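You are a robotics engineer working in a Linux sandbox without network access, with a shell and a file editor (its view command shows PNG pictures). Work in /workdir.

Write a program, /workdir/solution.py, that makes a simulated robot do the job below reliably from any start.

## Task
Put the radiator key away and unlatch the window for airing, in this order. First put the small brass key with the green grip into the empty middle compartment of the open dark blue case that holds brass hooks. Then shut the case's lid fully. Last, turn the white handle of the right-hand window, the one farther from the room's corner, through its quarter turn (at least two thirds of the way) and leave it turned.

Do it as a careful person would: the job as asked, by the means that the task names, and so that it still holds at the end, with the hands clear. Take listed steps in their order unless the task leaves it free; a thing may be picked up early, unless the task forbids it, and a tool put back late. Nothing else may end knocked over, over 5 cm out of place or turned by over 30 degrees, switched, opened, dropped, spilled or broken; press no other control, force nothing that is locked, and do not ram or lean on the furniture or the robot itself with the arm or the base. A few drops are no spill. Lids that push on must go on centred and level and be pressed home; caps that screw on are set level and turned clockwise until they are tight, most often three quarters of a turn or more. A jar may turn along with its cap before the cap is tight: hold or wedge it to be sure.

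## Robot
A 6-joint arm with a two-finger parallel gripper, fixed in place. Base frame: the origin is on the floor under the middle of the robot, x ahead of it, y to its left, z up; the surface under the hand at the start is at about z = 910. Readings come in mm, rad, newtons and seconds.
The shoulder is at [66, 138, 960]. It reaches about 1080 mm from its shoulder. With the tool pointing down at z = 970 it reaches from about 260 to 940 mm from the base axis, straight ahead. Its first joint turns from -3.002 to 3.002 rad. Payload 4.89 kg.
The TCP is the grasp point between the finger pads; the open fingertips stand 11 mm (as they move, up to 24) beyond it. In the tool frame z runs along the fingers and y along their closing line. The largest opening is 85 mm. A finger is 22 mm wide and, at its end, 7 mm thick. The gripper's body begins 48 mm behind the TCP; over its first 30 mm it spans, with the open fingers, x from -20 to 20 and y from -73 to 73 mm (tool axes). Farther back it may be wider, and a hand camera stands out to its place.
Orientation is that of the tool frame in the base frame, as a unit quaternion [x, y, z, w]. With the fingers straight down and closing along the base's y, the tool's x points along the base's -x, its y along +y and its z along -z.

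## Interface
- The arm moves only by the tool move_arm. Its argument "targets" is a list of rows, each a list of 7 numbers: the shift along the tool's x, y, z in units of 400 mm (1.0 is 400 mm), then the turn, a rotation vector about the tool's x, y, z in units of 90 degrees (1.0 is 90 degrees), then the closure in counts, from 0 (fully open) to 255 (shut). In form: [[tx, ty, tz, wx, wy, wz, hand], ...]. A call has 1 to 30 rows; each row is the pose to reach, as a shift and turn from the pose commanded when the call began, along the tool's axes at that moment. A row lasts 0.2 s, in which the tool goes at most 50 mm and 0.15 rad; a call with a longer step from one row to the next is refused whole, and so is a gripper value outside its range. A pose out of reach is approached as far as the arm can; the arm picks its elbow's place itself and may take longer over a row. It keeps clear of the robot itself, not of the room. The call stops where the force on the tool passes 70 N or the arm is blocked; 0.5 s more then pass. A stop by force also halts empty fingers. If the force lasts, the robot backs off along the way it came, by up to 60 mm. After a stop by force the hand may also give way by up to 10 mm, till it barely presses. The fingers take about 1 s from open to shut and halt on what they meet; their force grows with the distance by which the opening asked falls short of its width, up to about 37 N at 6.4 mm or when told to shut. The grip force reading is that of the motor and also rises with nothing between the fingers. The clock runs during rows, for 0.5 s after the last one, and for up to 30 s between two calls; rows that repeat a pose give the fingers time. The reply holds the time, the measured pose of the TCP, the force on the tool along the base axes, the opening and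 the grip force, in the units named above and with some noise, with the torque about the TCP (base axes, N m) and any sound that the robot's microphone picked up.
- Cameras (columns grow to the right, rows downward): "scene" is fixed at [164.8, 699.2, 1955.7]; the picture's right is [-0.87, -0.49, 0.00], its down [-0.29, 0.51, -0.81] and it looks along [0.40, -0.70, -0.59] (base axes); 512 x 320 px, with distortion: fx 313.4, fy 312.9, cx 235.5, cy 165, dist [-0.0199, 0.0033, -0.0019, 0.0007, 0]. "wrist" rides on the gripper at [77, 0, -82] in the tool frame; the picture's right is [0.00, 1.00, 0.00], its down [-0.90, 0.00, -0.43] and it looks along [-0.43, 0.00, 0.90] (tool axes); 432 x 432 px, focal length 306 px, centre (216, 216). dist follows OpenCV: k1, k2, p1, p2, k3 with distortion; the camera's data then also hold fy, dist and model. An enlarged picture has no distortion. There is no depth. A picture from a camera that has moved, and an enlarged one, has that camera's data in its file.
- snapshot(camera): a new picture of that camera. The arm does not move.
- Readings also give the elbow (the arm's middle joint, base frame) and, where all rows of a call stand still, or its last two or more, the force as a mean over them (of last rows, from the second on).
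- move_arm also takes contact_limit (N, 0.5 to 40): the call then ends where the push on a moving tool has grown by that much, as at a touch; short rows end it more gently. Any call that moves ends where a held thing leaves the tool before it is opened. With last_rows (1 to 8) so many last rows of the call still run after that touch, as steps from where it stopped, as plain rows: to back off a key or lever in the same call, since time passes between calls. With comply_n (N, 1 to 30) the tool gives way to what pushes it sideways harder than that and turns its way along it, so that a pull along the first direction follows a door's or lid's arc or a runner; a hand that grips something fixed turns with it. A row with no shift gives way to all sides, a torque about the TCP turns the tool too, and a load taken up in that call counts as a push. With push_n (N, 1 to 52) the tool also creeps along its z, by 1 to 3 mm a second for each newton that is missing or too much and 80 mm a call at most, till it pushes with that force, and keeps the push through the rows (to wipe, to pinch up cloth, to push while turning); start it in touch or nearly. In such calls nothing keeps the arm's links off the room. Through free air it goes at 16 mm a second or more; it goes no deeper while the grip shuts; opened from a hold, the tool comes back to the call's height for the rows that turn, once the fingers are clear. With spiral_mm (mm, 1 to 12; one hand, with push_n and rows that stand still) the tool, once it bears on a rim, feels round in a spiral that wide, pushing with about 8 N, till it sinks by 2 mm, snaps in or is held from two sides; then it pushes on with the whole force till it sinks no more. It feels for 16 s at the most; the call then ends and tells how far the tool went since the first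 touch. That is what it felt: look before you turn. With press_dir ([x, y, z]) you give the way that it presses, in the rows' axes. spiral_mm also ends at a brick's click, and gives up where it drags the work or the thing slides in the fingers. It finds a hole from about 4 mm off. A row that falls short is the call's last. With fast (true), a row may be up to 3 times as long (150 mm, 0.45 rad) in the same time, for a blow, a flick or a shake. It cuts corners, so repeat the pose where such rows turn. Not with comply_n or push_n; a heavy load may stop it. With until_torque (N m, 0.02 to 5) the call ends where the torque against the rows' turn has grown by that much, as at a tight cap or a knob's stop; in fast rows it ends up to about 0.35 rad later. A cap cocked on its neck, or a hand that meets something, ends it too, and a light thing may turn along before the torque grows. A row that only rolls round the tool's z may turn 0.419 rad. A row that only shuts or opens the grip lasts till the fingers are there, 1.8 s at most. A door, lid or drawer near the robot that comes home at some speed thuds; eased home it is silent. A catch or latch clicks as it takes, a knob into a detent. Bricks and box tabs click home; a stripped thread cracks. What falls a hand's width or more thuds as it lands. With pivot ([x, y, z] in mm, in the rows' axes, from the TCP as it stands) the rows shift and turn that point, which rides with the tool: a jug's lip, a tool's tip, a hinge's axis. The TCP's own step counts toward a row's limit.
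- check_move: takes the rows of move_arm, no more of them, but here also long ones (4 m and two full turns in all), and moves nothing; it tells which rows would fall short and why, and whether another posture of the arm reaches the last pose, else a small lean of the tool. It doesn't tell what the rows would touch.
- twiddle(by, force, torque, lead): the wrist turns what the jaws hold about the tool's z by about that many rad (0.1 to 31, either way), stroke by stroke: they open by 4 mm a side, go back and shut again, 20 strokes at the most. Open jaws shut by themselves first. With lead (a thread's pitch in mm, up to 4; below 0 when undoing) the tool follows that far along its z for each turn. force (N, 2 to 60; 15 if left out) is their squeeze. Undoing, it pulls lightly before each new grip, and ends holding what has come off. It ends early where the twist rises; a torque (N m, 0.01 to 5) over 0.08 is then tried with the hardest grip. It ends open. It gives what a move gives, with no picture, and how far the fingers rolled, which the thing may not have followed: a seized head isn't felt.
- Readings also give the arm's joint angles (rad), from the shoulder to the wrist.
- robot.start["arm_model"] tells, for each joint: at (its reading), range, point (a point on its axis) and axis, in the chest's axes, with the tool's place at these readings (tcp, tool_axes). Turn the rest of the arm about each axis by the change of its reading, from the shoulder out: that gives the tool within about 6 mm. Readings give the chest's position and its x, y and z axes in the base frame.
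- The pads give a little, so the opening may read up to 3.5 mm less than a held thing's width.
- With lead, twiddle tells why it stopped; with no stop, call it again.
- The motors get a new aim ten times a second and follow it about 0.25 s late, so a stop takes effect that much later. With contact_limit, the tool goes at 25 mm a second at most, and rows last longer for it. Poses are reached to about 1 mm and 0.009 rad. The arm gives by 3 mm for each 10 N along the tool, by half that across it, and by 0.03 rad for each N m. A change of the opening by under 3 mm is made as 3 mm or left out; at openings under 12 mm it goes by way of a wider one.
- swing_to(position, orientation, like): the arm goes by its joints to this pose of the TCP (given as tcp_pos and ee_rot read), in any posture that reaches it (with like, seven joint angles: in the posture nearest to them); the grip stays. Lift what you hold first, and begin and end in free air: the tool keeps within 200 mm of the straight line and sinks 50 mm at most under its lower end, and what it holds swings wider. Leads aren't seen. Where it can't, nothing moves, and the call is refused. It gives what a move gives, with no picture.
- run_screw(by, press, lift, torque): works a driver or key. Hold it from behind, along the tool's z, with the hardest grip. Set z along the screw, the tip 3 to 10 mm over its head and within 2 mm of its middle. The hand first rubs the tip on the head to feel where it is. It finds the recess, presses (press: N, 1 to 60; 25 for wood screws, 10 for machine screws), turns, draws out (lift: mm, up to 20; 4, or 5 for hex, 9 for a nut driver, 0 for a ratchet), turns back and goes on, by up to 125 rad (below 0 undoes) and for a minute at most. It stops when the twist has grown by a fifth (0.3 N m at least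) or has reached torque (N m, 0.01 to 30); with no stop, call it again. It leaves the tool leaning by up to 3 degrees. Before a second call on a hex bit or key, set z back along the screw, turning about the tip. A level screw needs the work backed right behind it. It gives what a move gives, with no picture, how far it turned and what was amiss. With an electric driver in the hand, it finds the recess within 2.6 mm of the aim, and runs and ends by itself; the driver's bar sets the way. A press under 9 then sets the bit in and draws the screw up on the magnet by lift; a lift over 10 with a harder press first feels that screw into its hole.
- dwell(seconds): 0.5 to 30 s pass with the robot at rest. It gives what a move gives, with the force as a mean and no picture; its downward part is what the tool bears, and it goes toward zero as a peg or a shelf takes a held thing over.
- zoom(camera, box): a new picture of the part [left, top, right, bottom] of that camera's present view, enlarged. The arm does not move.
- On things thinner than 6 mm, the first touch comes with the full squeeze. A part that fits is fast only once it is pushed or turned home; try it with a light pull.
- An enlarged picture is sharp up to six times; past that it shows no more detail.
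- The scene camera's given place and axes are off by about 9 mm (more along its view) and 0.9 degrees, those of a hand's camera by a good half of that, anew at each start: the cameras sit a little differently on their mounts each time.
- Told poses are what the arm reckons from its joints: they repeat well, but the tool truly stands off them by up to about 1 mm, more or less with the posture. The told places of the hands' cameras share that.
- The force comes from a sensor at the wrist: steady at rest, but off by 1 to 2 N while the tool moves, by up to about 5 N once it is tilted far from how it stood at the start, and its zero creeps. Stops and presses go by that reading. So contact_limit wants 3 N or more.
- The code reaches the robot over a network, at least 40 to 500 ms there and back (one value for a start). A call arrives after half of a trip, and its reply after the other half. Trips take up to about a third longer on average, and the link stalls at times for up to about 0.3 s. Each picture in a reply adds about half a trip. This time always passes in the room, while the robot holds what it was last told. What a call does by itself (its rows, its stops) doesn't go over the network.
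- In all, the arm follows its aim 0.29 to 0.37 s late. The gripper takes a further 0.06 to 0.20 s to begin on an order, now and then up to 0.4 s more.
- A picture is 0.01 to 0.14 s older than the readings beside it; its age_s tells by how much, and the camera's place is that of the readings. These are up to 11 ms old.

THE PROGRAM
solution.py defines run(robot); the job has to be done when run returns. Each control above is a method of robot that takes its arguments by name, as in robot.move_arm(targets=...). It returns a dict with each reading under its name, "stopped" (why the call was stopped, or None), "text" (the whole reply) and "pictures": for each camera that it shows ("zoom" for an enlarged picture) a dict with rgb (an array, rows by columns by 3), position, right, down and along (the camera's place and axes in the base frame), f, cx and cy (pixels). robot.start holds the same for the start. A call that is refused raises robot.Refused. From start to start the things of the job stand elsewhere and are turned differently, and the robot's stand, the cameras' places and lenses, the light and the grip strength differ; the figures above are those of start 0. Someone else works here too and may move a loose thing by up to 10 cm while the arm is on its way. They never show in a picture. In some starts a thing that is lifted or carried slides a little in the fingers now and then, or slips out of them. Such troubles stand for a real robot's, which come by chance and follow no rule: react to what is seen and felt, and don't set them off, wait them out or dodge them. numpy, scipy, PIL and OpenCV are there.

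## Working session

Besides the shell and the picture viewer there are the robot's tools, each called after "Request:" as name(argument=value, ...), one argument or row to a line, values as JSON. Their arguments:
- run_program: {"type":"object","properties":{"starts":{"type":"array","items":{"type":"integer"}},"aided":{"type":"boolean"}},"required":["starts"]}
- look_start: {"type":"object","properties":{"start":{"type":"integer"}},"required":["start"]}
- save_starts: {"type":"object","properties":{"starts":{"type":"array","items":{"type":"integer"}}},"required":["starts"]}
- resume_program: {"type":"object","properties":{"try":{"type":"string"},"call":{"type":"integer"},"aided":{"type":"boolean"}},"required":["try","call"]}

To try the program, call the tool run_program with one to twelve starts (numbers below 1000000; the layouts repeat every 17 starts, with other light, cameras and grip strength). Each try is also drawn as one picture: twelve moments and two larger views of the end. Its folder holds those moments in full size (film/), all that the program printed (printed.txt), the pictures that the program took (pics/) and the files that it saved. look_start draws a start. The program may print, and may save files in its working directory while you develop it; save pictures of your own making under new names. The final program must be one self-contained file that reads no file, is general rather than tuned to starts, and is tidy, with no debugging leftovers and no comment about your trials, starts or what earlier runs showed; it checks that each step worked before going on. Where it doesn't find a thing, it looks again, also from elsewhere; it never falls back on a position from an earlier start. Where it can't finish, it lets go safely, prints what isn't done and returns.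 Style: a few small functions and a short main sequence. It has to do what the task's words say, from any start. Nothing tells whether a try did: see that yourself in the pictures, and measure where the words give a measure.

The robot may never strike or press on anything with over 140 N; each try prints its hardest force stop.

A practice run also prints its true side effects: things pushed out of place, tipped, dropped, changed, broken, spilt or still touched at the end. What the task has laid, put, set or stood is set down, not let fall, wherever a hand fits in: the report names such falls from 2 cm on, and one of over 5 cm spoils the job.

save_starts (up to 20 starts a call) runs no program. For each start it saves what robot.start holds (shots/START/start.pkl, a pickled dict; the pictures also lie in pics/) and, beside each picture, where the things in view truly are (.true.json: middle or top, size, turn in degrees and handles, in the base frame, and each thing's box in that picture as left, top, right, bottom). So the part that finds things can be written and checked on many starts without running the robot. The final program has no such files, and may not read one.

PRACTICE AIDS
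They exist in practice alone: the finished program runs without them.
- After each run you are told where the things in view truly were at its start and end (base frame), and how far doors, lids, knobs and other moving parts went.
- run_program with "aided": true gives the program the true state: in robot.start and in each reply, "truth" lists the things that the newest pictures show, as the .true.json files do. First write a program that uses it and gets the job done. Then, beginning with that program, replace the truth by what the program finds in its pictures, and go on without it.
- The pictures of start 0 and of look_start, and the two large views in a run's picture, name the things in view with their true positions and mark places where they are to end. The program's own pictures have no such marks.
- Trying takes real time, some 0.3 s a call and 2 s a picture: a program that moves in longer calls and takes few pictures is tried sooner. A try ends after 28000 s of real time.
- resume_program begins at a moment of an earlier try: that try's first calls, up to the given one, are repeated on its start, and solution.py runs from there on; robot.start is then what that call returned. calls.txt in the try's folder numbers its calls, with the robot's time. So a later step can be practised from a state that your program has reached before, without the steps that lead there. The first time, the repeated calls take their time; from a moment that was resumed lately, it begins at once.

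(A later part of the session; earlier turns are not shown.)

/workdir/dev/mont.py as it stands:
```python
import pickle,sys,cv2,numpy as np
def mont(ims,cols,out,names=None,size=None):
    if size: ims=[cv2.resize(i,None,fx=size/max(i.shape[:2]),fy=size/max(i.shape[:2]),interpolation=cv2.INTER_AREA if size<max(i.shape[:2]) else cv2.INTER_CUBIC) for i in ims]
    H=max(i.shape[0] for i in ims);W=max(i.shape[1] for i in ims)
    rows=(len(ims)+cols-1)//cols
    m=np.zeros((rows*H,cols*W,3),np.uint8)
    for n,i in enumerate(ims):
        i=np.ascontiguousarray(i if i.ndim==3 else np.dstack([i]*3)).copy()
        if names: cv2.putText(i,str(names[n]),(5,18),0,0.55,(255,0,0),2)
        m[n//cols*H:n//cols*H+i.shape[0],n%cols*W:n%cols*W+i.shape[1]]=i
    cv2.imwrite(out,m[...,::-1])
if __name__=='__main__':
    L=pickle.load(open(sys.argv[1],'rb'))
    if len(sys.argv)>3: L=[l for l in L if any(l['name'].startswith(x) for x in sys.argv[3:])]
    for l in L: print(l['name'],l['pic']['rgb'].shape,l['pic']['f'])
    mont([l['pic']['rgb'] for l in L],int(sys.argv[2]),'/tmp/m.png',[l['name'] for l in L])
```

```bash
cd /workdir/dev; cat p1_head.py p2_see.py
```

```text
"""Put the radiator key into the hook case, shut the case and unlatch the right-hand window.

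Lengths are in mm and angles in rad. A pose is [x, y, z, yaw, pitch, roll]: with all three angles
zero the fingers point down and the hand camera is on the robot's side.
"""
from itertools import product
from typing import NamedTuple

import cv2
import numpy as np
from scipy.optimize import least_squares, minimize
from scipy.spatial import cKDTree
from scipy.spatial.transform import Rotation

X, Y, Z = np.eye(3)
QUARTER = np.pi / 2
WORKTOP = 910.0                 # height of the worktop
WORKTOP_FRONT = 200.0           # nothing nearer the robot than this stands on it
CASE_FLOOR, LID_TOP = 4, 40     # heights over the worktop
CLEAR = WORKTOP + 245           # a TCP this high passes over the open lid and the work light


class Trouble(Exception):
    """A step cannot be finished."""


# ---------------------------------------------------------------- geometry

def turn(vector):
    return Rotation.from_rotvec(vector).as_matrix()


def tool_axes(pose):
    return turn(Z * pose[3]) @ turn(Y * (pose[4] + np.pi)) @ turn(Z * pose[5])


def wrap(angle):
    return (angle + np.pi) % (2 * np.pi) - np.pi


def block(xs, ys, zs, spacing):
    """Points that fill a box, given by its three ranges."""
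    ticks = [np.linspace(a, b, 1 + int(np.ceil((b - a) / spacing))) for a, b in (xs, ys, zs)]
    return np.stack(np.meshgrid(*ticks), -1).reshape(-1, 3)


def tip_length(gap):
    """How far the fingertips stand beyond the TCP: they swing forward as they shut."""
    return np.sqrt(57.1 ** 2 - (gap / 2 - 5) ** 2) - 32.7


def hand_balls(gap):
    """Balls [x, y, z, radius] in the tool frame that cover the fingers, the body and the camera."""
    tip, half = tip_length(gap), gap / 2
    chain = np.array([[7, half + 3.5, tip - 4, 4], [7, half + 4, tip - 13, 4.5], [5, half + 7, tip - 22, 7.5],
                      [5, half + 8, tip - 40, 9], [8, half + 13, tip - 54, 13], [6, 46 + gap / 8, -70, 16],
                      [5, 35, -90, 18]])
    finger = np.vstack([np.linspace(a, b, 3) for a, b in zip(chain, chain[1:])])
    fingers = [finger * [sx, sy, 1, 1] for sx, sy in product((1, -1), repeat=2)]
    body = np.linspace([0, 0, -95, 39], [0, 0, -260, 42], 9)
    camera = np.linspace([82, 0, -95, 30], [40, 0, -130, 22], 3)
    return np.vstack([*fingers, body, camera])


def shoulder_turn(place):
    """The first joint's angle with the wrist above this place."""
    x, y = place[0] - 60, place[1]
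    return np.arctan2(y, x) - np.arcsin(min(134 / np.hypot(x, y), 1))


def hand_pose(place, yaw, pitch=0):
    """A pose over the worktop, its yaw unwrapped so as to lie within the last joint's range."""
    middle = shoulder_turn(place)
    return np.array([*place, middle + wrap(yaw - middle), pitch, 0])


def raised(pose, z):
    return np.r_[pose[:2], z, pose[3:]]


def clearance(obstacles, poses, balls):
    """The least distance from the hand's balls and the wrist to the obstacles, over all the poses."""
    least = np.inf
    for pose in poses:
        axes = tool_axes(pose)
        wrist = pose[:3] - 242 * axes[:, 2]
        side = turn(Z * shoulder_turn(wrist)) @ Y
        knuckle = wrist - 100 * np.cross(axes[:, 2], side)
        middles = np.vstack([pose[:3] + balls[:, :3] @ axes.T, np.linspace(knuckle + 40 * side, knuckle - 170 * side, 6)])
        least = min(least, (obstacles.query(middles)[0] - np.r_[balls[:, 3], [48] * 6]).min())
    return least


class Case(NamedTuple):
    """The hook case: its middle, heading of its long side (hinge on the left), lid angle."""
    x: float
    y: float
    yaw: float
    lid: float

    def to_base(self, points):
        return np.asarray(points) @ turn(Z * self.yaw).T + [self.x, self.y, WORKTOP]

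    def to_own(self, points):
        return (np.asarray(points) - [self.x, self.y, WORKTOP]) @ turn(Z * self.yaw)

    def on_lid(self, points):
        """Points given as [along the hinge, away from the hinge, above the lid], in the base frame."""
        return self.to_base(np.asarray(points) * [1, -1, 1] @ turn(-X * self.lid).T + [0, 67, 38])

    def points(self):
        """Points on the walls, the dividers and the lid."""
        walls = [block((-110, 110), (v, v), (5, 35), 4) for v in (-63.5, 63.5)]
        walls += [block((u, u), (-65, 65), (5, 35), 4) for u in (-108.5, -36.5, 36.5, 108.5)]
        lid = [block((-110, 110), (0, 135), (0, 0), 5), block((-25, 25), (135, 154), (0, 0), 5)]
        return np.vstack([self.to_base(np.vstack(walls)), self.on_lid(np.vstack(lid))])


class Key(NamedTuple):
    """The radiator key: middle of its green grip and heading of its stem."""
    place: np.ndarray
    yaw: float


# ---------------------------------------------------------------- seeing

CAMERA_PLACE = np.array([77, 0, -81])
CAMERA_AXES = np.array([[0, 1, 0], [-0.9026, 0, -0.4305], [-0.4305, 0, 0.9026]]).T


class Camera:
    """The hand camera of one picture; mount is its shift (mm) and tilt (mrad) from the told place."""

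    def __init__(self, picture, mount):
        told = np.column_stack([picture["right"], picture["down"], picture["along"]])
        self.place = picture["position"] + told @ mount[:3]
        self.axes = told @ turn([mount[3] / 1000, mount[4] / 1000, 0])
        self.tool = told @ CAMERA_AXES.T
        self.tcp = picture["position"] - self.tool @ CAMERA_PLACE
        self.f, self.centre = picture["f"], np.array([picture["cx"], picture["cy"]]) - 0.5

    def pixels(self, points):
        """Pixel places and depths of points in the base frame."""
        local = (points - self.place) @ self.axes
        return self.centre + self.f * local[..., :2] / np.maximum(local[..., 2:], 1), local[..., 2]

    def on_level(self, pixel, z):
        """Where the ray through a pixel meets the level z."""
        ray = self.axes @ [*(pixel - self.centre) / self.f, 1]
        return self.place + ray * (z - self.place[2]) / min(ray[2], -1e-3)

    def sample(self, layer, points):
        """A layer of the picture read at a grid of points; 0 outside the picture."""
        where = self.pixels(points)[0].astype(np.float32)
        return cv2.remap(layer.astype(np.float32), where[..., 0], where[..., 1], cv2.INTER_LINEAR)


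class View(Camera):
    """A picture with masks of what the fingers leave open and of the colours that matter."""

    def __init__(self, picture, gap, mount, white):
        super().__init__(picture, mount)
        hidden = np.zeros(picture["rgb"].shape[:2], np.uint8)
        balls = hand_balls(gap)
        balls = balls[balls[:, 2] > -80]
        for middle, depth, radius in zip(*self.pixels(self.tcp + balls[:, :3] @ self.tool.T), balls[:, 3]):
            cv2.circle(hidden, middle.astype(int).tolist(), int(self.f * (radius + 2) / depth), 1, -1)
        rgb = cv2.GaussianBlur(picture["rgb"].astype(np.float32), (0, 0), 0.7) / np.float32(white)
        r, g, b = np.moveaxis(rgb, 2, 0)
        self.open, self.grey = hidden == 0, rgb.mean(2)
        self.blue = (b - r > 0.012 + 0.12 * self.grey) & (b - g > 0.7 * (g - r)) & self.open
        self.green = (g - r > 0.1 * (g + r + 0.1)) & (b - g < 0.3 * (g - r)) & (b - r > 0.3 * (g - r))
        self.brass = (r - b > 0.2 * (r + b + 0.1)) & (r >= g)
        self.orange = self.brass & (r - g > 0.085 * (r + g + 0.1)) & self.open


def white_level(pictures):
    """What a neutral grey as bright as the pale beige worktop reads in these pictures."""
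    stack = np.array([picture["rgb"] for picture in pictures])
    level = stack.mean(3)
    return np.median(stack[(level > 0.6 * np.median(level)) & (stack.max(3) < 250)], axis=0) * [0.965, 1, 1.04]


def fingertip_marks(pictures):
    """Top row and innermost column of each open finger: the dark shapes that all pictures share."""
    bright = np.max([cv2.GaussianBlur(picture["rgb"], (0, 0), 0.7) for picture in pictures], axis=(0, 3))
    dark = cv2.morphologyEx(np.uint8(bright < 0.6 * np.median(bright)), cv2.MORPH_OPEN, np.ones((3, 3)))
    dark[:240], dark[:, 200:232] = 0, 0
    labels = cv2.connectedComponents(dark)[1]
    marks = []
    for corner, side in ((labels[400:, :60], 1), (labels[400:, -60:], -1)):
        rows, columns = np.nonzero(labels == np.bincount(corner[corner > 0], minlength=1).argmax())
        marks += [rows.min() - 0.5, side * ((side * columns[rows < rows.min() + 70]).max() + 0.5)]
    return np.array(marks)


def calibrate(pictures, white):
    """The camera's mount, or None. The fingertips give its shift. The last two pictures, taken
    from one place with the hand turned, give its tilt: they must agree about the worktop."""
    marks = fingertip_marks(pictures)
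    tips = np.array([[9, -46, 11], [-10, -42.6, 8], [9, 46, 11], [-10, 42.6, 8]])

    def finger_misfit(mount):
        camera = Camera(pictures[0], mount)
        return camera.pixels(camera.tcp + tips @ camera.tool.T)[0][range(4), [1, 0, 1, 0]] - marks

    mount = least_squares(lambda m: np.r_[finger_misfit(m), m[3:]], np.zeros(5)).x
    if np.abs(finger_misfit(mount)).max() > 5 or np.linalg.norm(mount) > 30:
        return None
    views = [View(picture, 85, mount, white) for picture in pictures[-2:]]
    below = np.r_[views[0].place[:2], WORKTOP]
    grid = below + block((-200, 200), (-200, 200), (0, 0), 2).reshape(201, 201, 3)
    shared = np.prod([view.sample(view.open, grid) > 0.99 for view in views], axis=0)
    fade = np.minimum(cv2.distanceTransform(np.pad(np.uint8(shared), 1), cv2.DIST_L2, 3)[1:-1, 1:-1] / 12, 1)
    edges = [view.sample(np.hypot(*np.gradient(view.grey)), grid) * fade for view in views]
    slip = 2 * np.array([*cv2.phaseCorrelate(*edges)[0], 0])
    if np.linalg.norm(slip) > 25:
        return mount
    pair = [views[0].pixels(below)[0], views[1].pixels(below + slip)[0]]

    def misfit(m):
        first, second = (Camera(picture, m).on_level(pixel, WORKTOP) for picture, pixel in zip(pictures[-2:], pair))
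        return np.r_[finger_misfit(m), first - second, m[3:] / 10]

    return least_squares(misfit, mount).x


BODY = block((-110, 110), (-65, 65), (0, 36), 37)
LID = block((-110, 110), (3, 135), (0, 0), 37)
TAB = block((-25, 25), (134, 153), (-2, 2), 60)


def paint(mask, view, points, value):
    where, depth = view.pixels(points)
    if (depth > 10).sum() > 2:
        cv2.fillConvexPoly(mask, cv2.convexHull(np.int32(where[depth > 10] * 8)), value, shift=3)


def case_outline(view, case):
    """The pixels that would be blue if the case stood so."""
    mask = np.zeros(view.grey.shape, np.uint8)
    paint(mask, view, case.to_base(BODY), 1)
    hinge, above = case.on_lid([[0, 0, 0], [0, 0, 1]])
    if (view.place - hinge) @ (above - hinge) > 0:
        paint(mask, view, case.on_lid(LID), 0)
    paint(mask, view, case.on_lid(TAB), 1)
    return mask


def case_evidence(view):
    """Per pixel: 1 speaks for the case, -1 against it, 0 where a finger or its contents may hide it."""
    neutral = ~view.open | view.brass | view.green
    return np.select([view.blue, neutral, view.grey < 0.3], [1, 0, -0.2], -1).astype(np.float32)


def fit_case(views, guesses):
    """Refine the best of the guesses, either way round; None if it doesn't match the blue that shows."""
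    evidence = [case_evidence(view) for view in views]
    steps = np.diag([8, 8, 0.08, 0.08])

    def score(case):
        return sum(cv2.sumElems(layer * case_outline(view, case))[0] for view, layer in zip(views, evidence))

    def refine(case):
        for _ in range(2):
            swung = [case._replace(lid=lid) for lid in np.radians(np.arange(0, 117, 3))]
            case = max([case, *swung], key=lambda other: score(other) - 100 * abs(other.lid - case.lid))
            best = minimize(lambda k: -score(Case(*(case + k @ steps))), np.zeros(4), method="Nelder-Mead",
                            options={"initial_simplex": np.eye(5, 4), "xatol": 0.03, "fatol": 5, "maxfev": 150})
            case = Case(*(case + best.x @ steps))
        return case

    first = max(guesses, key=score)
    case = max(refine(first), refine(first._replace(yaw=wrap(first.yaw + np.pi))), key=score)
    drawn = sum((case_outline(view, case) * np.abs(layer)).sum() for view, layer in zip(views, evidence))
    return case if score(case) > 0.7 * max(drawn, 3000) else None


def find_case(views):
    """The case, from the biggest dark blue patch over the worktop; None if it isn't there."""
    patches = []
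    for view in views:
        _, _, stats, middles = cv2.connectedComponentsWithStats(np.uint8(view.blue))
        patches += [(area, view.on_level(middle, WORKTOP + 20)) for area, middle in zip(stats[1:, 4], middles[1:])]
    patches = [(area, place) for area, place in patches if area > 500 and place[0] > WORKTOP_FRONT]
    if not patches:
        return None
    x, y, _ = max(patches, key=lambda patch: patch[0])[1]
    tries = product((-35, 0, 35), (-35, 0, 35), np.radians(np.arange(-180, 180, 15)))
    return fit_case(views, [Case(x + dx, y + dy, yaw, 1.7) for dx, dy, yaw in tries])


def find_key(view, case):
    """The key in one picture: a green block of its size with a brass stem; None if it isn't there."""
    count, labels, stats, middles = cv2.connectedComponentsWithStats(np.uint8(view.green))
    best, found = 0.2, None
    for label in range(1, count):
        left, top, width, height, area = stats[label]
        if area < 25 or min(left, top) < 1 or max(left + width, top + height) >= len(labels):
            continue
        inside = (np.abs(case.to_own(view.on_level(middles[label], WORKTOP + 9))[:2]) < [110, 65]).all()
        place = view.on_level(middles[label], WORKTOP + 5 + CASE_FLOOR * inside)
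        grid = place + block((-40, 40), (-40, 40), (0, 0), 1).reshape(81, 81, 3)
        grip = grid[view.sample(labels == label, grid) > 0.5]
        if not 300 < len(grip) < 1100 or place[0] < WORKTOP_FRONT:
            continue
        narrow = np.linalg.eigh(np.cov(grip[:, :2].T))[1][:, 0]
        for yaw in np.arctan2(narrow[1], narrow[0]) + np.array([0, np.pi]):
            own = (grid - place) @ turn(Z * yaw)
            brass = view.sample(view.brass, grid)[(np.abs(own[..., 0] - 21) < 10) & (np.abs(own[..., 1]) < 5)].mean()
            if brass > best:
                best, found = brass, Key(grip.mean(0), yaw)
    return found


def find_obstacles(views):
    """Points that the orange work light may fill: those that show inside its outline in every view."""
    grid = block((250, 850), (-500, 500), (WORKTOP + 5, WORKTOP + 185), 10).reshape(101, -1, 3)
    inside, outside = 0, 0
    for view in views:
        joined = cv2.morphologyEx(np.uint8(view.orange), cv2.MORPH_OPEN, np.ones((3, 3)))
        joined = cv2.morphologyEx(joined, cv2.MORPH_CLOSE, np.ones((21, 21)))
        outline = np.zeros_like(joined)
        for contour in cv2.findContours(joined, cv2.RETR_EXTERNAL, cv2.CHAIN_APPROX_SIMPLE)[0]:
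            if cv2.contourArea(contour) > 600:
                cv2.fillConvexPoly(outline, cv2.convexHull(contour), 1)
        outline = cv2.dilate(outline, np.ones((5, 5))) > 0
        inside = inside + (view.sample(outline, grid) > 0.5)
        outside = outside + (view.sample(~outline & view.open, grid) > 0.5)
    return grid[(inside >= 2) & (outside == 0)]
```

```bash
cd /workdir/dev; cat p3_handle.py p4_hand.py p5_job.py
```

```text
# The window handle's edges as seen from the room: two ends [right, down] from its pivot, and their depth.
HANDLE_EDGES = [(-8, -10, -8, 97, 0), (8, -10, 8, 97, 0), (-6, -13, 6, -13, 0), (-6, 100, 6, 100, 0),
                (-34, -8, -13, -8, 16), (-34, 8, -13, 8, 16), (-36, -6, -36, 6, 16)]


def edge_layer(view, place, direction):
    """Where the picture has edges, however faint, that are crossed by going this way at this place."""
    step = view.pixels(place + direction)[0] - view.pixels(place)[0]
    down, right = np.gradient(np.log(view.grey + 0.1))
    slope = np.abs(right * step[0] + down * step[1]) / np.linalg.norm(step)
    return cv2.GaussianBlur(np.float32(np.minimum(slope / 0.05, 1) * view.open), (0, 0), 0.7)


def edge_vote(layer, edge, step):
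    """For each place of the pivot: -1 to 1, by how much more edge lies on this one than beside it."""
    left, top, right, bottom = np.array(edge[:4]) / step
    line = cv2.blur(layer, (int(right - left) | 1, int(bottom - top) | 1))
    middle = np.array([left + right, top + bottom]) / 2
    aside = np.array([0, 7] if top == bottom else [7, 0]) / step
    on, before, after = (cv2.warpAffine(line, np.c_[np.eye(2), side * aside - middle], layer.shape[::-1])
                         for side in (0, -1, 1))
    return np.tanh((on - (before + after) / 2) / 0.3)


def match_handle(views, middle, reach, step, angle=0):
    """How well the handle, turned by angle on a window that faces the robot, fits at best within
    reach (x, y, z) of middle, and the point of its pivot that lies in the bar."""
    rightward, downward = turn(-X * angle) @ -Y, turn(-X * angle) @ -Z
    right, down = np.meshgrid(*(np.arange(-far - 110, far + 111, step) for far in reach[1:]))
    sheet = middle + right[..., None] * rightward + down[..., None] * downward
    allowed = (np.abs(right) <= reach[1]) & (np.abs(down) <= reach[2])
    layers = [[edge_layer(view, middle, way) for way in (downward, rightward)] for view in views]
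    best = (-np.inf, None)
    for depth in np.arange(-reach[0], reach[0] + 1, 2 * step):
        votes = []
        for view, pair in zip(views, layers):
            planes = {back: [view.sample(layer, sheet + X * (depth + back)) for layer in pair] for back in (0, 16)}
            votes += [edge_vote(planes[edge[4]][edge[1] != edge[3]], edge, step) for edge in HANDLE_EDGES]
        fit = np.where(allowed, np.mean(votes, axis=0), -np.inf)
        if fit.max() > best[0]:
            best = (fit.max(), sheet[np.unravel_index(fit.argmax(), fit.shape)] + X * depth)
    return best


# ---------------------------------------------------------------- moving

def between(poses, mm, rad):
    """The poses along a path, without its first one, in steps no longer than given."""
    steps = []
    for start, end in zip(poses, poses[1:]):
        change = np.subtract(end, start)
        count = max(np.linalg.norm(change[:3]) / mm, np.abs(change[3:]).sum() / rad, 1)
        steps += list(np.linspace(start, end, 1 + int(np.ceil(count)))[1:])
    return steps


class Hand:
    """The arm, its gripper and its camera, commanded in the base frame."""

    def __init__(self, robot):
        self.robot, self.reply, self.opening = robot, robot.start, 85
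        heading = -Rotation.from_quat(self.reply["ee_rot"]).apply(X)
        self.pose = hand_pose(self.reply["tcp_pos"], np.arctan2(heading[1], heading[0]))
        self.mount, self.white = None, None

    @property
    def gap(self):
        return self.reply["finger_gap"]

    def rows(self, poses):
        axes = Rotation.from_quat(self.reply["ee_rot"]).as_matrix()
        return [[*((pose[:3] - self.reply["tcp_pos"]) @ axes / 400).tolist(),
                 *(Rotation.from_matrix(axes.T @ tool_axes(pose)).as_rotvec() / QUARTER).tolist(), self.counts()]
                for pose in poses]

    def counts(self):
        return int(np.clip(3 * (85 - self.opening), 0, 255))

    def reaches(self, *path):
        steps = between([self.pose, *path], 200, 0.8)
        return "would fall short" not in self.robot.check_move(targets=self.rows(steps))

    def travel(self, path, speed, **guard):
        """Follow a path at speed (mm/s); returns why it was stopped, or None."""
        steps = between([self.pose, *path], speed / 5, 0.12)
        for first in range(0, len(steps), 29):
            part = steps[first:first + 29]
            self.reply = self.robot.move_arm(targets=self.rows(part + part[-1:]), **guard)
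            place, axes = self.reply["tcp_pos"], Rotation.from_quat(self.reply["ee_rot"]).as_matrix()
            nearest = min(between([self.pose, *part], 5, 0.02), key=lambda pose: (
                np.linalg.norm(pose[:3] - place) + 100 * np.linalg.norm(tool_axes(pose) - axes)))
            self.pose = np.r_[place, nearest[3:] if self.reply["stopped"] else part[-1][3:]]
            if self.reply["stopped"]:
                return self.reply["stopped"]
        return None

    def move(self, *path, speed=200, **guard):
        stopped = self.travel(path, speed, **guard)
        if stopped or np.linalg.norm(self.pose[:3] - path[-1][:3]) > 8:
            raise Trouble(stopped or "a pose was out of reach")

    def touch_down(self, z, speed=10, force=5):
        """Go down till something is felt, to z at the most; tells whether something was."""
        return self.travel([raised(self.pose, z)], speed, contact_limit=force) is not None

    def rise(self, speed=150):
        if self.pose[2] < CLEAR - 5:
            self.move(raised(self.pose, CLEAR), speed=speed)

    def grip(self, opening):
        self.opening = opening
        self.reply = self.robot.move_arm(targets=[[0, 0, 0, 0, 0, 0, self.counts()]] * 2)

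    def picture(self):
        return self.robot.snapshot(camera="wrist")["pictures"]["wrist"]

    def view(self, picture=None):
        return View(picture or self.picture(), self.gap, self.mount, self.white)

    def pictures_from(self, poses):
        pictures = []
        for pose in poses:
            self.move(np.array(pose, float))
            pictures.append(self.picture())
        return pictures


def camera_at(place, yaw, pitch):
    """The pose that puts the hand camera at this place."""
    pose = np.array([*place, yaw, pitch, 0], float)
    pose[:3] -= tool_axes(pose) @ CAMERA_PLACE
    return pose


def best_reachable(hand, options):
    """Of options (merit, path, ...), the best one whose path the arm can follow."""
    for option in sorted(options, key=lambda option: -option[0])[:12]:
        if option[0] > -5 and hand.reaches(*option[1]):
            return option[1:]
    raise Trouble("there is no room for the hand")


# ---------------------------------------------------------------- the worktop

SURVEYS = [
    [camera_at((390, 180, 1470), 0, 0.14), camera_at((390, -140, 1470), 0, 0.14),
     camera_at((500, 20, 1420), -0.7, 0.25), camera_at((500, 20, 1420), 0.7, 0.25)],
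    [camera_at((480, 300, 1400), 0, 0.2), camera_at((480, -300, 1400), 0, 0.2),
     camera_at((330, 0, 1450), -0.7, 0.1), camera_at((330, 0, 1450), 0.7, 0.1)],
]


class Worktop:
    """What was last seen of the case, the key and the work light."""

    def __init__(self):
        self.case, self.key, self.light = None, None, np.zeros((0, 3))

    def obstacles(self):
        return cKDTree(np.vstack([self.case.points(), self.light]))

    def survey(self, hand, need_key):
        """Look over the whole worktop, from other places too if something isn't found."""
        hand.rise()
        for poses in SURVEYS:
            pictures = hand.pictures_from(poses)
            if hand.mount is None:
                hand.white = white_level(pictures)
                hand.mount = calibrate(pictures, hand.white)
            if hand.mount is None:
                continue
            views = [hand.view(picture) for picture in pictures]
            self.case, self.light = find_case(views), find_obstacles(views)
            if self.case:
                self.key = next(filter(None, (find_key(view, self.case) for view in views[::-1])), None)
                if self.key or not need_key:
                    return
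        raise Trouble("the key wasn't found" if self.case else "the case wasn't found")

    def watch_case(self, hand, yaw):
        """Look at the case from above its front half until it is seen to stay put; returns that view."""
        for _ in range(4):
            heading = min(self.case.yaw, self.case.yaw + np.pi, key=lambda angle: abs(wrap(angle - yaw)))
            hand.move(hand_pose(self.case.to_base([0, -10, CLEAR - WORKTOP + 45]), heading), speed=120)
            view, before = hand.view(), self.case
            self.case = fit_case([view], [before]) or find_case([view])
            if self.case is None:
                self.survey(hand, need_key=False)
            elif np.abs(self.case.to_base(BODY) - before.to_base(BODY)).max() < 20:
                return view
        raise Trouble("the case doesn't stay put")


# ---------------------------------------------------------------- step 1: the key

KEY_BALLS = np.array([[0, -11, 0, 8], [0, 0, 0, 8], [0, 11, 0, 8], [14, 0, 0, 5], [27, 0, 0, 5]])
GRASPS = [(0, 32), (np.pi, 32), (QUARTER, 40), (-QUARTER, 40)]      # the hand's yaw from the stem, width held
SLACK = 7                                                           # beside the key, for each open finger


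def grasp_pose(key, twist, width, pitch):
    """The pose with the fingers shut round the key and their tips just off what it lies on."""
    middle = key.place + turn(Z * key.yaw) @ X * (11.6 if width == 40 else 0)
    pose = hand_pose(middle, key.yaw + twist, pitch)
    tips = tool_axes(pose) @ [5 * np.sign(pitch), 0, tip_length(width)]
    pose[:3] -= tips + Z * (4 - 6 * abs(np.sin(pitch)))
    return pose


def way_down(pose):
    return between([raised(pose, CLEAR), pose], 25, 1)


def wrist_strain(pose):
    """A small cost for turning the last joint, and a large one near its end."""
    angle = abs(pose[3] - shoulder_turn(pose))
    return angle / 2 + 50 * max(angle - 2.7, 0)


def plan_grasp(hand, top):
    """The way of taking the key that keeps best clear of the case, its lid and the light."""
    obstacles, options = top.obstacles(), []
    for (twist, width), pitch in product(GRASPS, np.radians([0, 10, -10, 20, -20])):
        pose = grasp_pose(top.key, twist, width, pitch)
        room = clearance(obstacles, way_down(pose), hand_balls(width + 2 * SLACK))
        merit = min(room, 20) - 15 * abs(pitch) - (width - 32) / 2 - wrist_strain(pose)
        options.append((merit, [raised(pose, CLEAR), pose], (twist, width, pitch)))
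    return best_reachable(hand, options)[1]


def approach_key(hand, top):
    """Come down to just above the key, looking again on the way in case it has been moved."""
    for _ in range(4):
        grasp = plan_grasp(hand, top)
        hand.opening = grasp[1] + 2 * SLACK
        for height in (CLEAR - WORKTOP, 130, 65):
            hand.move(raised(grasp_pose(top.key, *grasp), WORKTOP + height), speed=150 if height > 200 else 80)
            before, top.key = top.key, find_key(hand.view(), top.case)
            if top.key is None:
                raise Trouble("the key is no longer where it was")
            if np.linalg.norm(top.key.place - before.place) > 10 or abs(wrap(top.key.yaw - before.yaw)) > 0.3:
                break
        else:
            return grasp
        hand.rise()
    raise Trouble("the key doesn't stay put")


def pick_key(hand, top):
    """Take the key; returns its balls in the tool frame and the TCP's height over what it lay on."""
    twist, width, pitch = approach_key(hand, top)
    pose = grasp_pose(top.key, twist, width, pitch)
    lift = tip_length(width) - tip_length(hand.gap) + 1
    hand.move(raised(pose, pose[2] + 14), speed=50)
    if not hand.touch_down(pose[2] - lift - 8) or hand.pose[2] > pose[2] - lift + 4:
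        raise Trouble("the fingers didn't come down beside the key")
    hand.move(raised(pose, hand.pose[2] + lift), speed=20)
    hand.grip(0)
    if abs(hand.gap - width) > 4:
        raise Trouble("the fingers didn't shut on the key")
    middles = top.key.place + KEY_BALLS[:, :3] @ turn(Z * top.key.yaw).T
    held = np.c_[(middles - pose[:3]) @ tool_axes(pose), KEY_BALLS[:, 3]]
    return held, hand.pose[2] - (top.key.place[2] - 5)


def plan_release(hand, top, held, height):
    """The pose that sets the held key down in the middle compartment with the most room all round."""
    obstacles, options = top.obstacles(), []
    balls = np.vstack([hand_balls(hand.gap + 7), held])
    for quarter, along, across in product(range(4), (-10, -5, 0, 5, 10), range(0, -30, -4)):
        place = top.case.to_base([along, across, CASE_FLOOR + height])
        pose = hand_pose(place, top.case.yaw + quarter * QUARTER, hand.pose[4])
        pose[:2] -= (tool_axes(pose) @ held[1, :3])[:2]
        room = clearance(obstacles, way_down(pose)[::-2], balls)
        options.append((min(room, 15) + across / 20 - wrist_strain(pose), [raised(pose, CLEAR), pose]))
    return best_reachable(hand, options)[0][1]


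def set_key_down(hand, top, held, height):
    hand.rise(speed=80)
    top.watch_case(hand, plan_release(hand, top, held, height)[3])
    pose = plan_release(hand, top, held, height)
    hand.move(raised(pose, CLEAR), raised(pose, pose[2] + 50), speed=100)
    hand.move(raised(pose, pose[2] + 20), speed=25, contact_limit=6)
    if not hand.touch_down(pose[2] - 8, force=4):
        raise Trouble("the compartment's floor wasn't felt")
    hand.grip(hand.gap + 7)
    hand.move(raised(hand.pose, pose[2] + 45), speed=50)
    hand.rise()


def stow_key(hand, top):
    hand.grip(85)
    top.survey(hand, need_key=True)
    set_key_down(hand, top, *pick_key(hand, top))
    key = find_key(top.watch_case(hand, hand.pose[3]), top.case)
    if key is None or (np.abs(top.case.to_own(key.place)[:2]) > [33, 60]).any():
        raise Trouble("the key isn't seen in the middle compartment")


# ---------------------------------------------------------------- step 2: the lid

PUSH_RADIUS = 120       # from the hinge to where the fingertips push


def lid_path(case, quarter):
    """Poses of the shut fingers: down behind the lid, then round with it till it is nearly shut."""
    back, thickness = turn(Z * case.yaw) @ Y, 11 if quarter % 2 else 7.5
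    angles = np.arange(min(case.lid, QUARTER), 0.15, -0.08)
    tips = [case._replace(lid=angle).on_lid([0, PUSH_RADIUS, 2]) + back * thickness for angle in [*angles, 0.12]]
    behind = max((case.on_lid([0, 154, 2]) - tips[0]) @ back + thickness + 6, 0) + 12
    places = np.array([tips[0] + back * behind, *tips]) + Z * tip_length(0)
    angles = hand_pose(places[len(places) // 2], case.yaw + quarter * QUARTER)[3:]
    poses = [np.r_[place, angles] for place in places]
    return [raised(poses[0], CLEAR), *poses]


def shut_lid(hand, top):
    hand.rise()
    top.watch_case(hand, hand.pose[3])
    hand.grip(0)
    light, options = cKDTree(np.vstack([top.light, [0, 0, 0]])), []
    for quarter in range(4):
        path = lid_path(top.case, quarter)
        room = clearance(light, path, hand_balls(0))
        options.append((min(room, 30) - 3 * (quarter % 2) - max(map(wrist_strain, path)), path))
    path = best_reachable(hand, options)[0]
    hand.move(path[0])
    hand.move(*path[1:], speed=50)
    home = WORKTOP + LID_TOP + tip_length(0)
    felt = hand.touch_down(home - 8, speed=4, force=8)
    height = hand.pose[2] - home
    hand.rise()
    hand.grip(85)
    lid = top.case._replace(lid=0).on_lid(block((-100, 100), (10, 125), (2, 2), 5)[None])
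    view = hand.view()
    if not felt or abs(height) > 3 or view.sample(view.blue, lid).mean() > 0.05:
        raise Trouble("the lid isn't shut")


# ---------------------------------------------------------------- step 3: the window handle

WINDOW_VIEWS = [[(650, y, z, 0, -1.35, 0) for y in ys] for ys, z in (((-30, 170), 1440), ((300, 80), 1500),
                                                                     ((0, -200), 1380))]


def handle_views(hand, pivot):
    """Two close views of the handle, one from each side."""
    poses = [np.array([0, 0, 0, yaw, -1.45, 0]) for yaw in (-0.35, 0.35)]
    poses = [np.r_[pivot - 20 * Z - 155 * tool_axes(pose)[:, 2], pose[3:]] for pose in poses]
    return [hand.view(picture) for picture in hand.pictures_from(poses)]


def find_handle(hand):
    """The pivot of the right-hand window's handle; the one by the corner is far to the left of the search."""
    hand.move(np.array([520, 50, WORKTOP + 400, 0, 0, 0]))
    for poses in WINDOW_VIEWS:
        views = [hand.view(picture) for picture in hand.pictures_from(poses)]
        fit, pivot = match_handle(views, np.array([1000, *np.mean(poses, axis=0)[1:3]]), (120, 250, 150), 2)
        if fit > 0.6:
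            fit, pivot = match_handle(handle_views(hand, pivot), pivot, (20, 12, 12), 1)
            if fit > 0.65:
                return pivot
    raise Trouble("the window handle wasn't found")


def handle_angle(hand, pivot):
    views = handle_views(hand, pivot)
    fits = {angle: match_handle(views, pivot, (0, 4, 4), 2, angle)[0] for angle in np.radians(np.arange(0, 91, 3))}
    return max(fits, key=fits.get)


def on_handle(pivot, angle, back=0):
    """The pose that holds the handle's bar, with the fingertips short of the window's frame."""
    return np.r_[pivot + turn(-X * angle) @ [-11 - back, 0, -55], 0, -QUARTER, -angle]


def swing_handle(hand, pivot, angle):
    hand.opening = 44
    hand.move(on_handle(pivot, angle, back=90), on_handle(pivot, angle, back=35), speed=120)
    hand.move(on_handle(pivot, angle), speed=20, contact_limit=6)
    hand.grip(0)
    if abs(hand.gap - 16) < 4:
        hand.travel([on_handle(pivot, a) for a in np.linspace(angle, QUARTER, 24)], 25, contact_limit=25)
    hand.grip(44)
    hand.move(hand.pose - [90, 0, 0, 0, 0, 0], speed=80)


def turn_handle(hand, top):
    top.pivot = find_handle(hand) if top.pivot is None else top.pivot
    swing_handle(hand, top.pivot, top.handle)
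    hand.opening = 85
    top.handle = handle_angle(hand, top.pivot)
    if top.handle < np.radians(80):
        raise Trouble("the handle isn't turned far enough")


# ---------------------------------------------------------------- the job

def back_off(hand):
    """Let go of whatever is held, the key only once it rests on something, and get clear."""
    if hand.pose[4] < -1:
        hand.grip(max(44, hand.gap))
        hand.travel([np.r_[min(hand.pose[0], 850), hand.pose[1:]]], 80)
        return
    if hand.opening == 0 and hand.gap > 5:
        hand.touch_down(WORKTOP + 10, speed=20)
        hand.grip(hand.gap + 8)
    hand.travel([raised(hand.pose, max(hand.pose[2], CLEAR))], 100)


def attempt(step, hand, top, tries):
    for _ in range(tries):
        try:
            step(hand, top)
            return True
        except (Trouble, hand.robot.Refused) as trouble:
            print(f"{step.__name__}: {trouble}")
            back_off(hand)
    return False


def run(robot):
    hand, top = Hand(robot), Worktop()
    top.pivot, top.handle = None, 0
    steps = [(stow_key, "put the key into the case", 6), (shut_lid, "shut the lid", 3),
             (turn_handle, "turn the window handle", 3)]
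    for number, (step, _, tries) in enumerate(steps):
        if not attempt(step, hand, top, tries):
            print("Not done:", "; ".join(words for _, words, _ in steps[number:]))
            return
    print("Done: the key is in the case, the lid is shut and the handle is turned.")
```

```bash
cd /workdir/dev; python3 show.py 009_start0; ls ../runs/009_start0 ../runs/009_start0/film; cat data.py
```

```text
1 grip 1.1 [510.8, 113.9, 1229.5] g 85.2  key:[355, 67, 915],-5,t0 case:[434, -80, 928],5,t0 lid:100.0 handle:0.0
2 survey 3.1 [454.8, 179.9, 1379.1] g 85.2  
3 PIC 
4 survey 5.8 [454.6, -140.0, 1377.9] g 85.2  
5 PIC 
6 survey 8.3 [541.9, -15.4, 1322.7] g 85.2  
7 PIC 
8 survey 11.8 [541.9, 55.4, 1322.8] g 85.2  
9 PIC 
      = white_level [214.23 212.   209.04]
      = calibrate [ -6.32  -0.43 -11.38  -4.97  -9.02]
      = fit_case (434.18 -78.14 0.08 1.73)
      = find_obstacles <2187>
      = find_key ([345.38  68.74 915.  ] 6.21)
      = plan_grasp (-1.57 40.00 0.00)
11 pick_key/approach_key 20.8 [357.7, 67.8, 1154.9] g 54.4  
12 PIC 
      = find_key ([343.98  68.48 915.  ] 6.23)
13 pick_key/approach_key 23.6 [355.3, 68.0, 1039.7] g 54.4  
14 PIC 
      = find_key ([343.96  68.53 915.  ] 6.21)
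15 pick_key/approach_key 25.7 [355.7, 67.5, 975.5] g 54.4  
16 PIC 
      = find_key ([344.52  68.08 915.  ] 6.18)
17 pick_key 27.4 [355.9, 67.1, 946.3] g 54.4  
18 pick_key/touch_down 30.2 [356.8, 66.8, 930.3] g 54.4 stopped in row 11: the force on the tool changed by as much as was ask 
19 pick_key 31.4 [355.6, 66.8, 933.9] g 54.4  
20 pick_key/grip 33.1 [355.4, 66.9, 933.9] g 40.0  
21 set_key_down/rise 36.8 [354.9, 67.0, 1154.5] g 40.0  key:[355, 67, 1136],-5,t1 case:[434, -80, 928],5,t0 lid:100.0 handle:0.0
      = plan_release [434.83 -86.52 937.9    0.08   0.     0.  ]
23 set_key_down/watch_case 42.3 [434.7, -88.2, 1200.8] g 40.0  key:[435, -88, 1182],94,t0 case:[434, -80, 928],5,t0 lid:100.0 handle:0.0
24 PIC 
      = fit_case (434.65 -78.61 0.08 1.73)
      = plan_release [435.3  -86.99 937.9    0.08   0.     0.  ]
26 set_key_down 46.9 [435.5, -86.3, 987.2] g 40.0  key:[436, -86, 968],95,t0 case:[434, -80, 928],5,t0 lid:100.0 handle:0.0
27 set_key_down 49.0 [435.3, -87.0, 958.2] g 40.0  key:[435, -87, 940],95,t0 case:[434, -80, 928],5,t0 lid:100.0 handle:0.0
28 set_key_down/touch_down 52.4 [435.3, -86.9, 937.9] g 40.0 stopped in row 14: the force on the tool changed by as much as was ask key:[436, -87, 919],95,t0 case:[434, -80, 928],5,t0 lid:100.0 handle:0.0
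29 set_key_down/grip 53.7 [435.3, -87.0, 937.9] g 47.2  key:[435, -87, 919],95,t0 case:[434, -80, 928],5,t0 lid:100.0 handle:0.0
30 set_key_down 55.6 [435.2, -87.1, 982.8] g 47.2  
31 set_key_down/rise 57.8 [435.0, -87.4, 1155.2] g 47.2  
32 watch_case 59.1 [435.6, -88.6, 1199.5] g 47.2  
33 PIC 
      = fit_case (434.78 -78.43 0.08 1.73)
      = find_key ([437.32 -97.57 919.  ] 1.62)
34 watch_case 60.8 [435.8, -88.6, 1200.5] g 47.2  
35 PIC 
      = fit_case (434.79 -78.64 0.08 1.73)
36 grip 63.3 [435.4, -87.7, 1200.7] g 0.0  
38 shut_lid 65.3 [424.9, 39.3, 1154.9] g 0.0  
39 shut_lid 72.0 [439.0, -120.6, 999.4] g 0.0  key:[435, -87, 919],95,t0 case:[434, -80, 928],5,t0 lid:12.2 handle:0.0
40 shut_lid 73.4 [438.2, -123.2, 988.5] g 0.0  key:[435, -87, 919],95,t0 case:[434, -80, 928],5,t0 lid:6.7 handle:0.0
41 touch_down 78.5 [438.2, -123.1, 975.0] g 0.0 stopped in row 22: the force on the tool changed by as much as was ask key:[435, -87, 919],95,t0 case:[434, -80, 928],5,t0 lid:-0.0 handle:0.0
42 rise 80.6 [439.3, -123.3, 1155.0] g 0.0  
43 grip 83.0 [438.9, -123.6, 1155.1] g 84.8  
44 PIC 
45 find_handle 85.5 [519.7, 50.3, 1309.5] g 84.8  
46 find_handle 88.9 [649.3, -30.2, 1441.2] g 84.8  
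47 PIC 
48 find_handle 91.2 [651.3, 170.2, 1439.4] g 84.8  
49 PIC 
      = match_handle (0.91 [1008.   28. 1474.])
50 find_handle/handle_views 102.6 [863.1, 81.3, 1472.4] g 84.8  
51 PIC 
52 find_handle/handle_views 104.9 [864.3, -24.8, 1474.1] g 84.8  
53 PIC 
      = match_handle (0.94 [1008.   30. 1474.])
54 swing_handle 108.9 [960.9, 30.2, 1418.3] g 44.4  
55 swing_handle 111.8 [997.8, 30.2, 1419.0] g 44.4  
56 swing_handle/grip 113.6 [997.5, 28.3, 1418.7] g 16.0  key:[435, -87, 919],95,t0 case:[434, -80, 928],5,t0 lid:-0.0 handle:-0.0
57 swing_handle 119.4 [997.5, -27.7, 1474.7] g 16.0  [3.0, -5.3, -1.5] key:[435, -87, 919],95,t0 case:[434, -80, 928],5,t0 lid:-0.0 handle:89.4
58 swing_handle/grip 121.3 [997.5, -27.6, 1474.5] g 44.4  key:[435, -87, 919],95,t0 case:[434, -80, 928],5,t0 lid:-0.0 handle:89.5
59 swing_handle 123.5 [907.2, -24.4, 1475.1] g 44.4  
60 g/handle_angle/handle_views 128.0 [863.7, 83.4, 1472.4] g 85.2  
61 PIC 
62 g/handle_angle/handle_views 130.3 [863.1, -23.1, 1472.5] g 85.2  
63 PIC 
      = match_handle (0.15 [1008.   34. 1470.])
      = handle_angle 1.57
../runs/009_start0:
calls.txt
film
film.png
log.pkl
pics
printed.txt
solution.py

../runs/009_start0/film:
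00_0s.png
01_12s.png
02_21s.png
03_33s.png
04_44s.png
05_56s.png
06_61s.png
07_78s.png
08_91s.png
09_109s.png
10_119s.png
11_130s.png
import pickle,glob,numpy as np,cv2,sys,json
from scipy.spatial.transform import Rotation
np.set_printoptions(precision=2,suppress=True,linewidth=160)
sys.path.insert(0,'/workdir/dev')
from mont import mont
def sets():
    out={}
    for f in glob.glob('/workdir/runs/00[56]_start*/log.pkl'):
        s=int(f.split('_start')[1].split('/')[0]); out[s]={l['name']:l for l in pickle.load(open(f,'rb'))}
    return dict(sorted(out.items()))
def truth(s,name):
    for c in ('scene','wrist'):
        for t in json.load(open(f'/workdir/shots/{s%17}/pics/000_{c}.true.json'))['things']:
            if t['name']==name: return t
def rot(v): return Rotation.from_rotvec(v).as_matrix()
def cam(pic,x=np.zeros(6)):
    A=np.column_stack([pic['right'],pic['down'],pic['along']]);U,_,V=np.linalg.svd(A);A=U@V
    return np.array(pic['position'])+A@x[:3],A@rot(x[3:])
```

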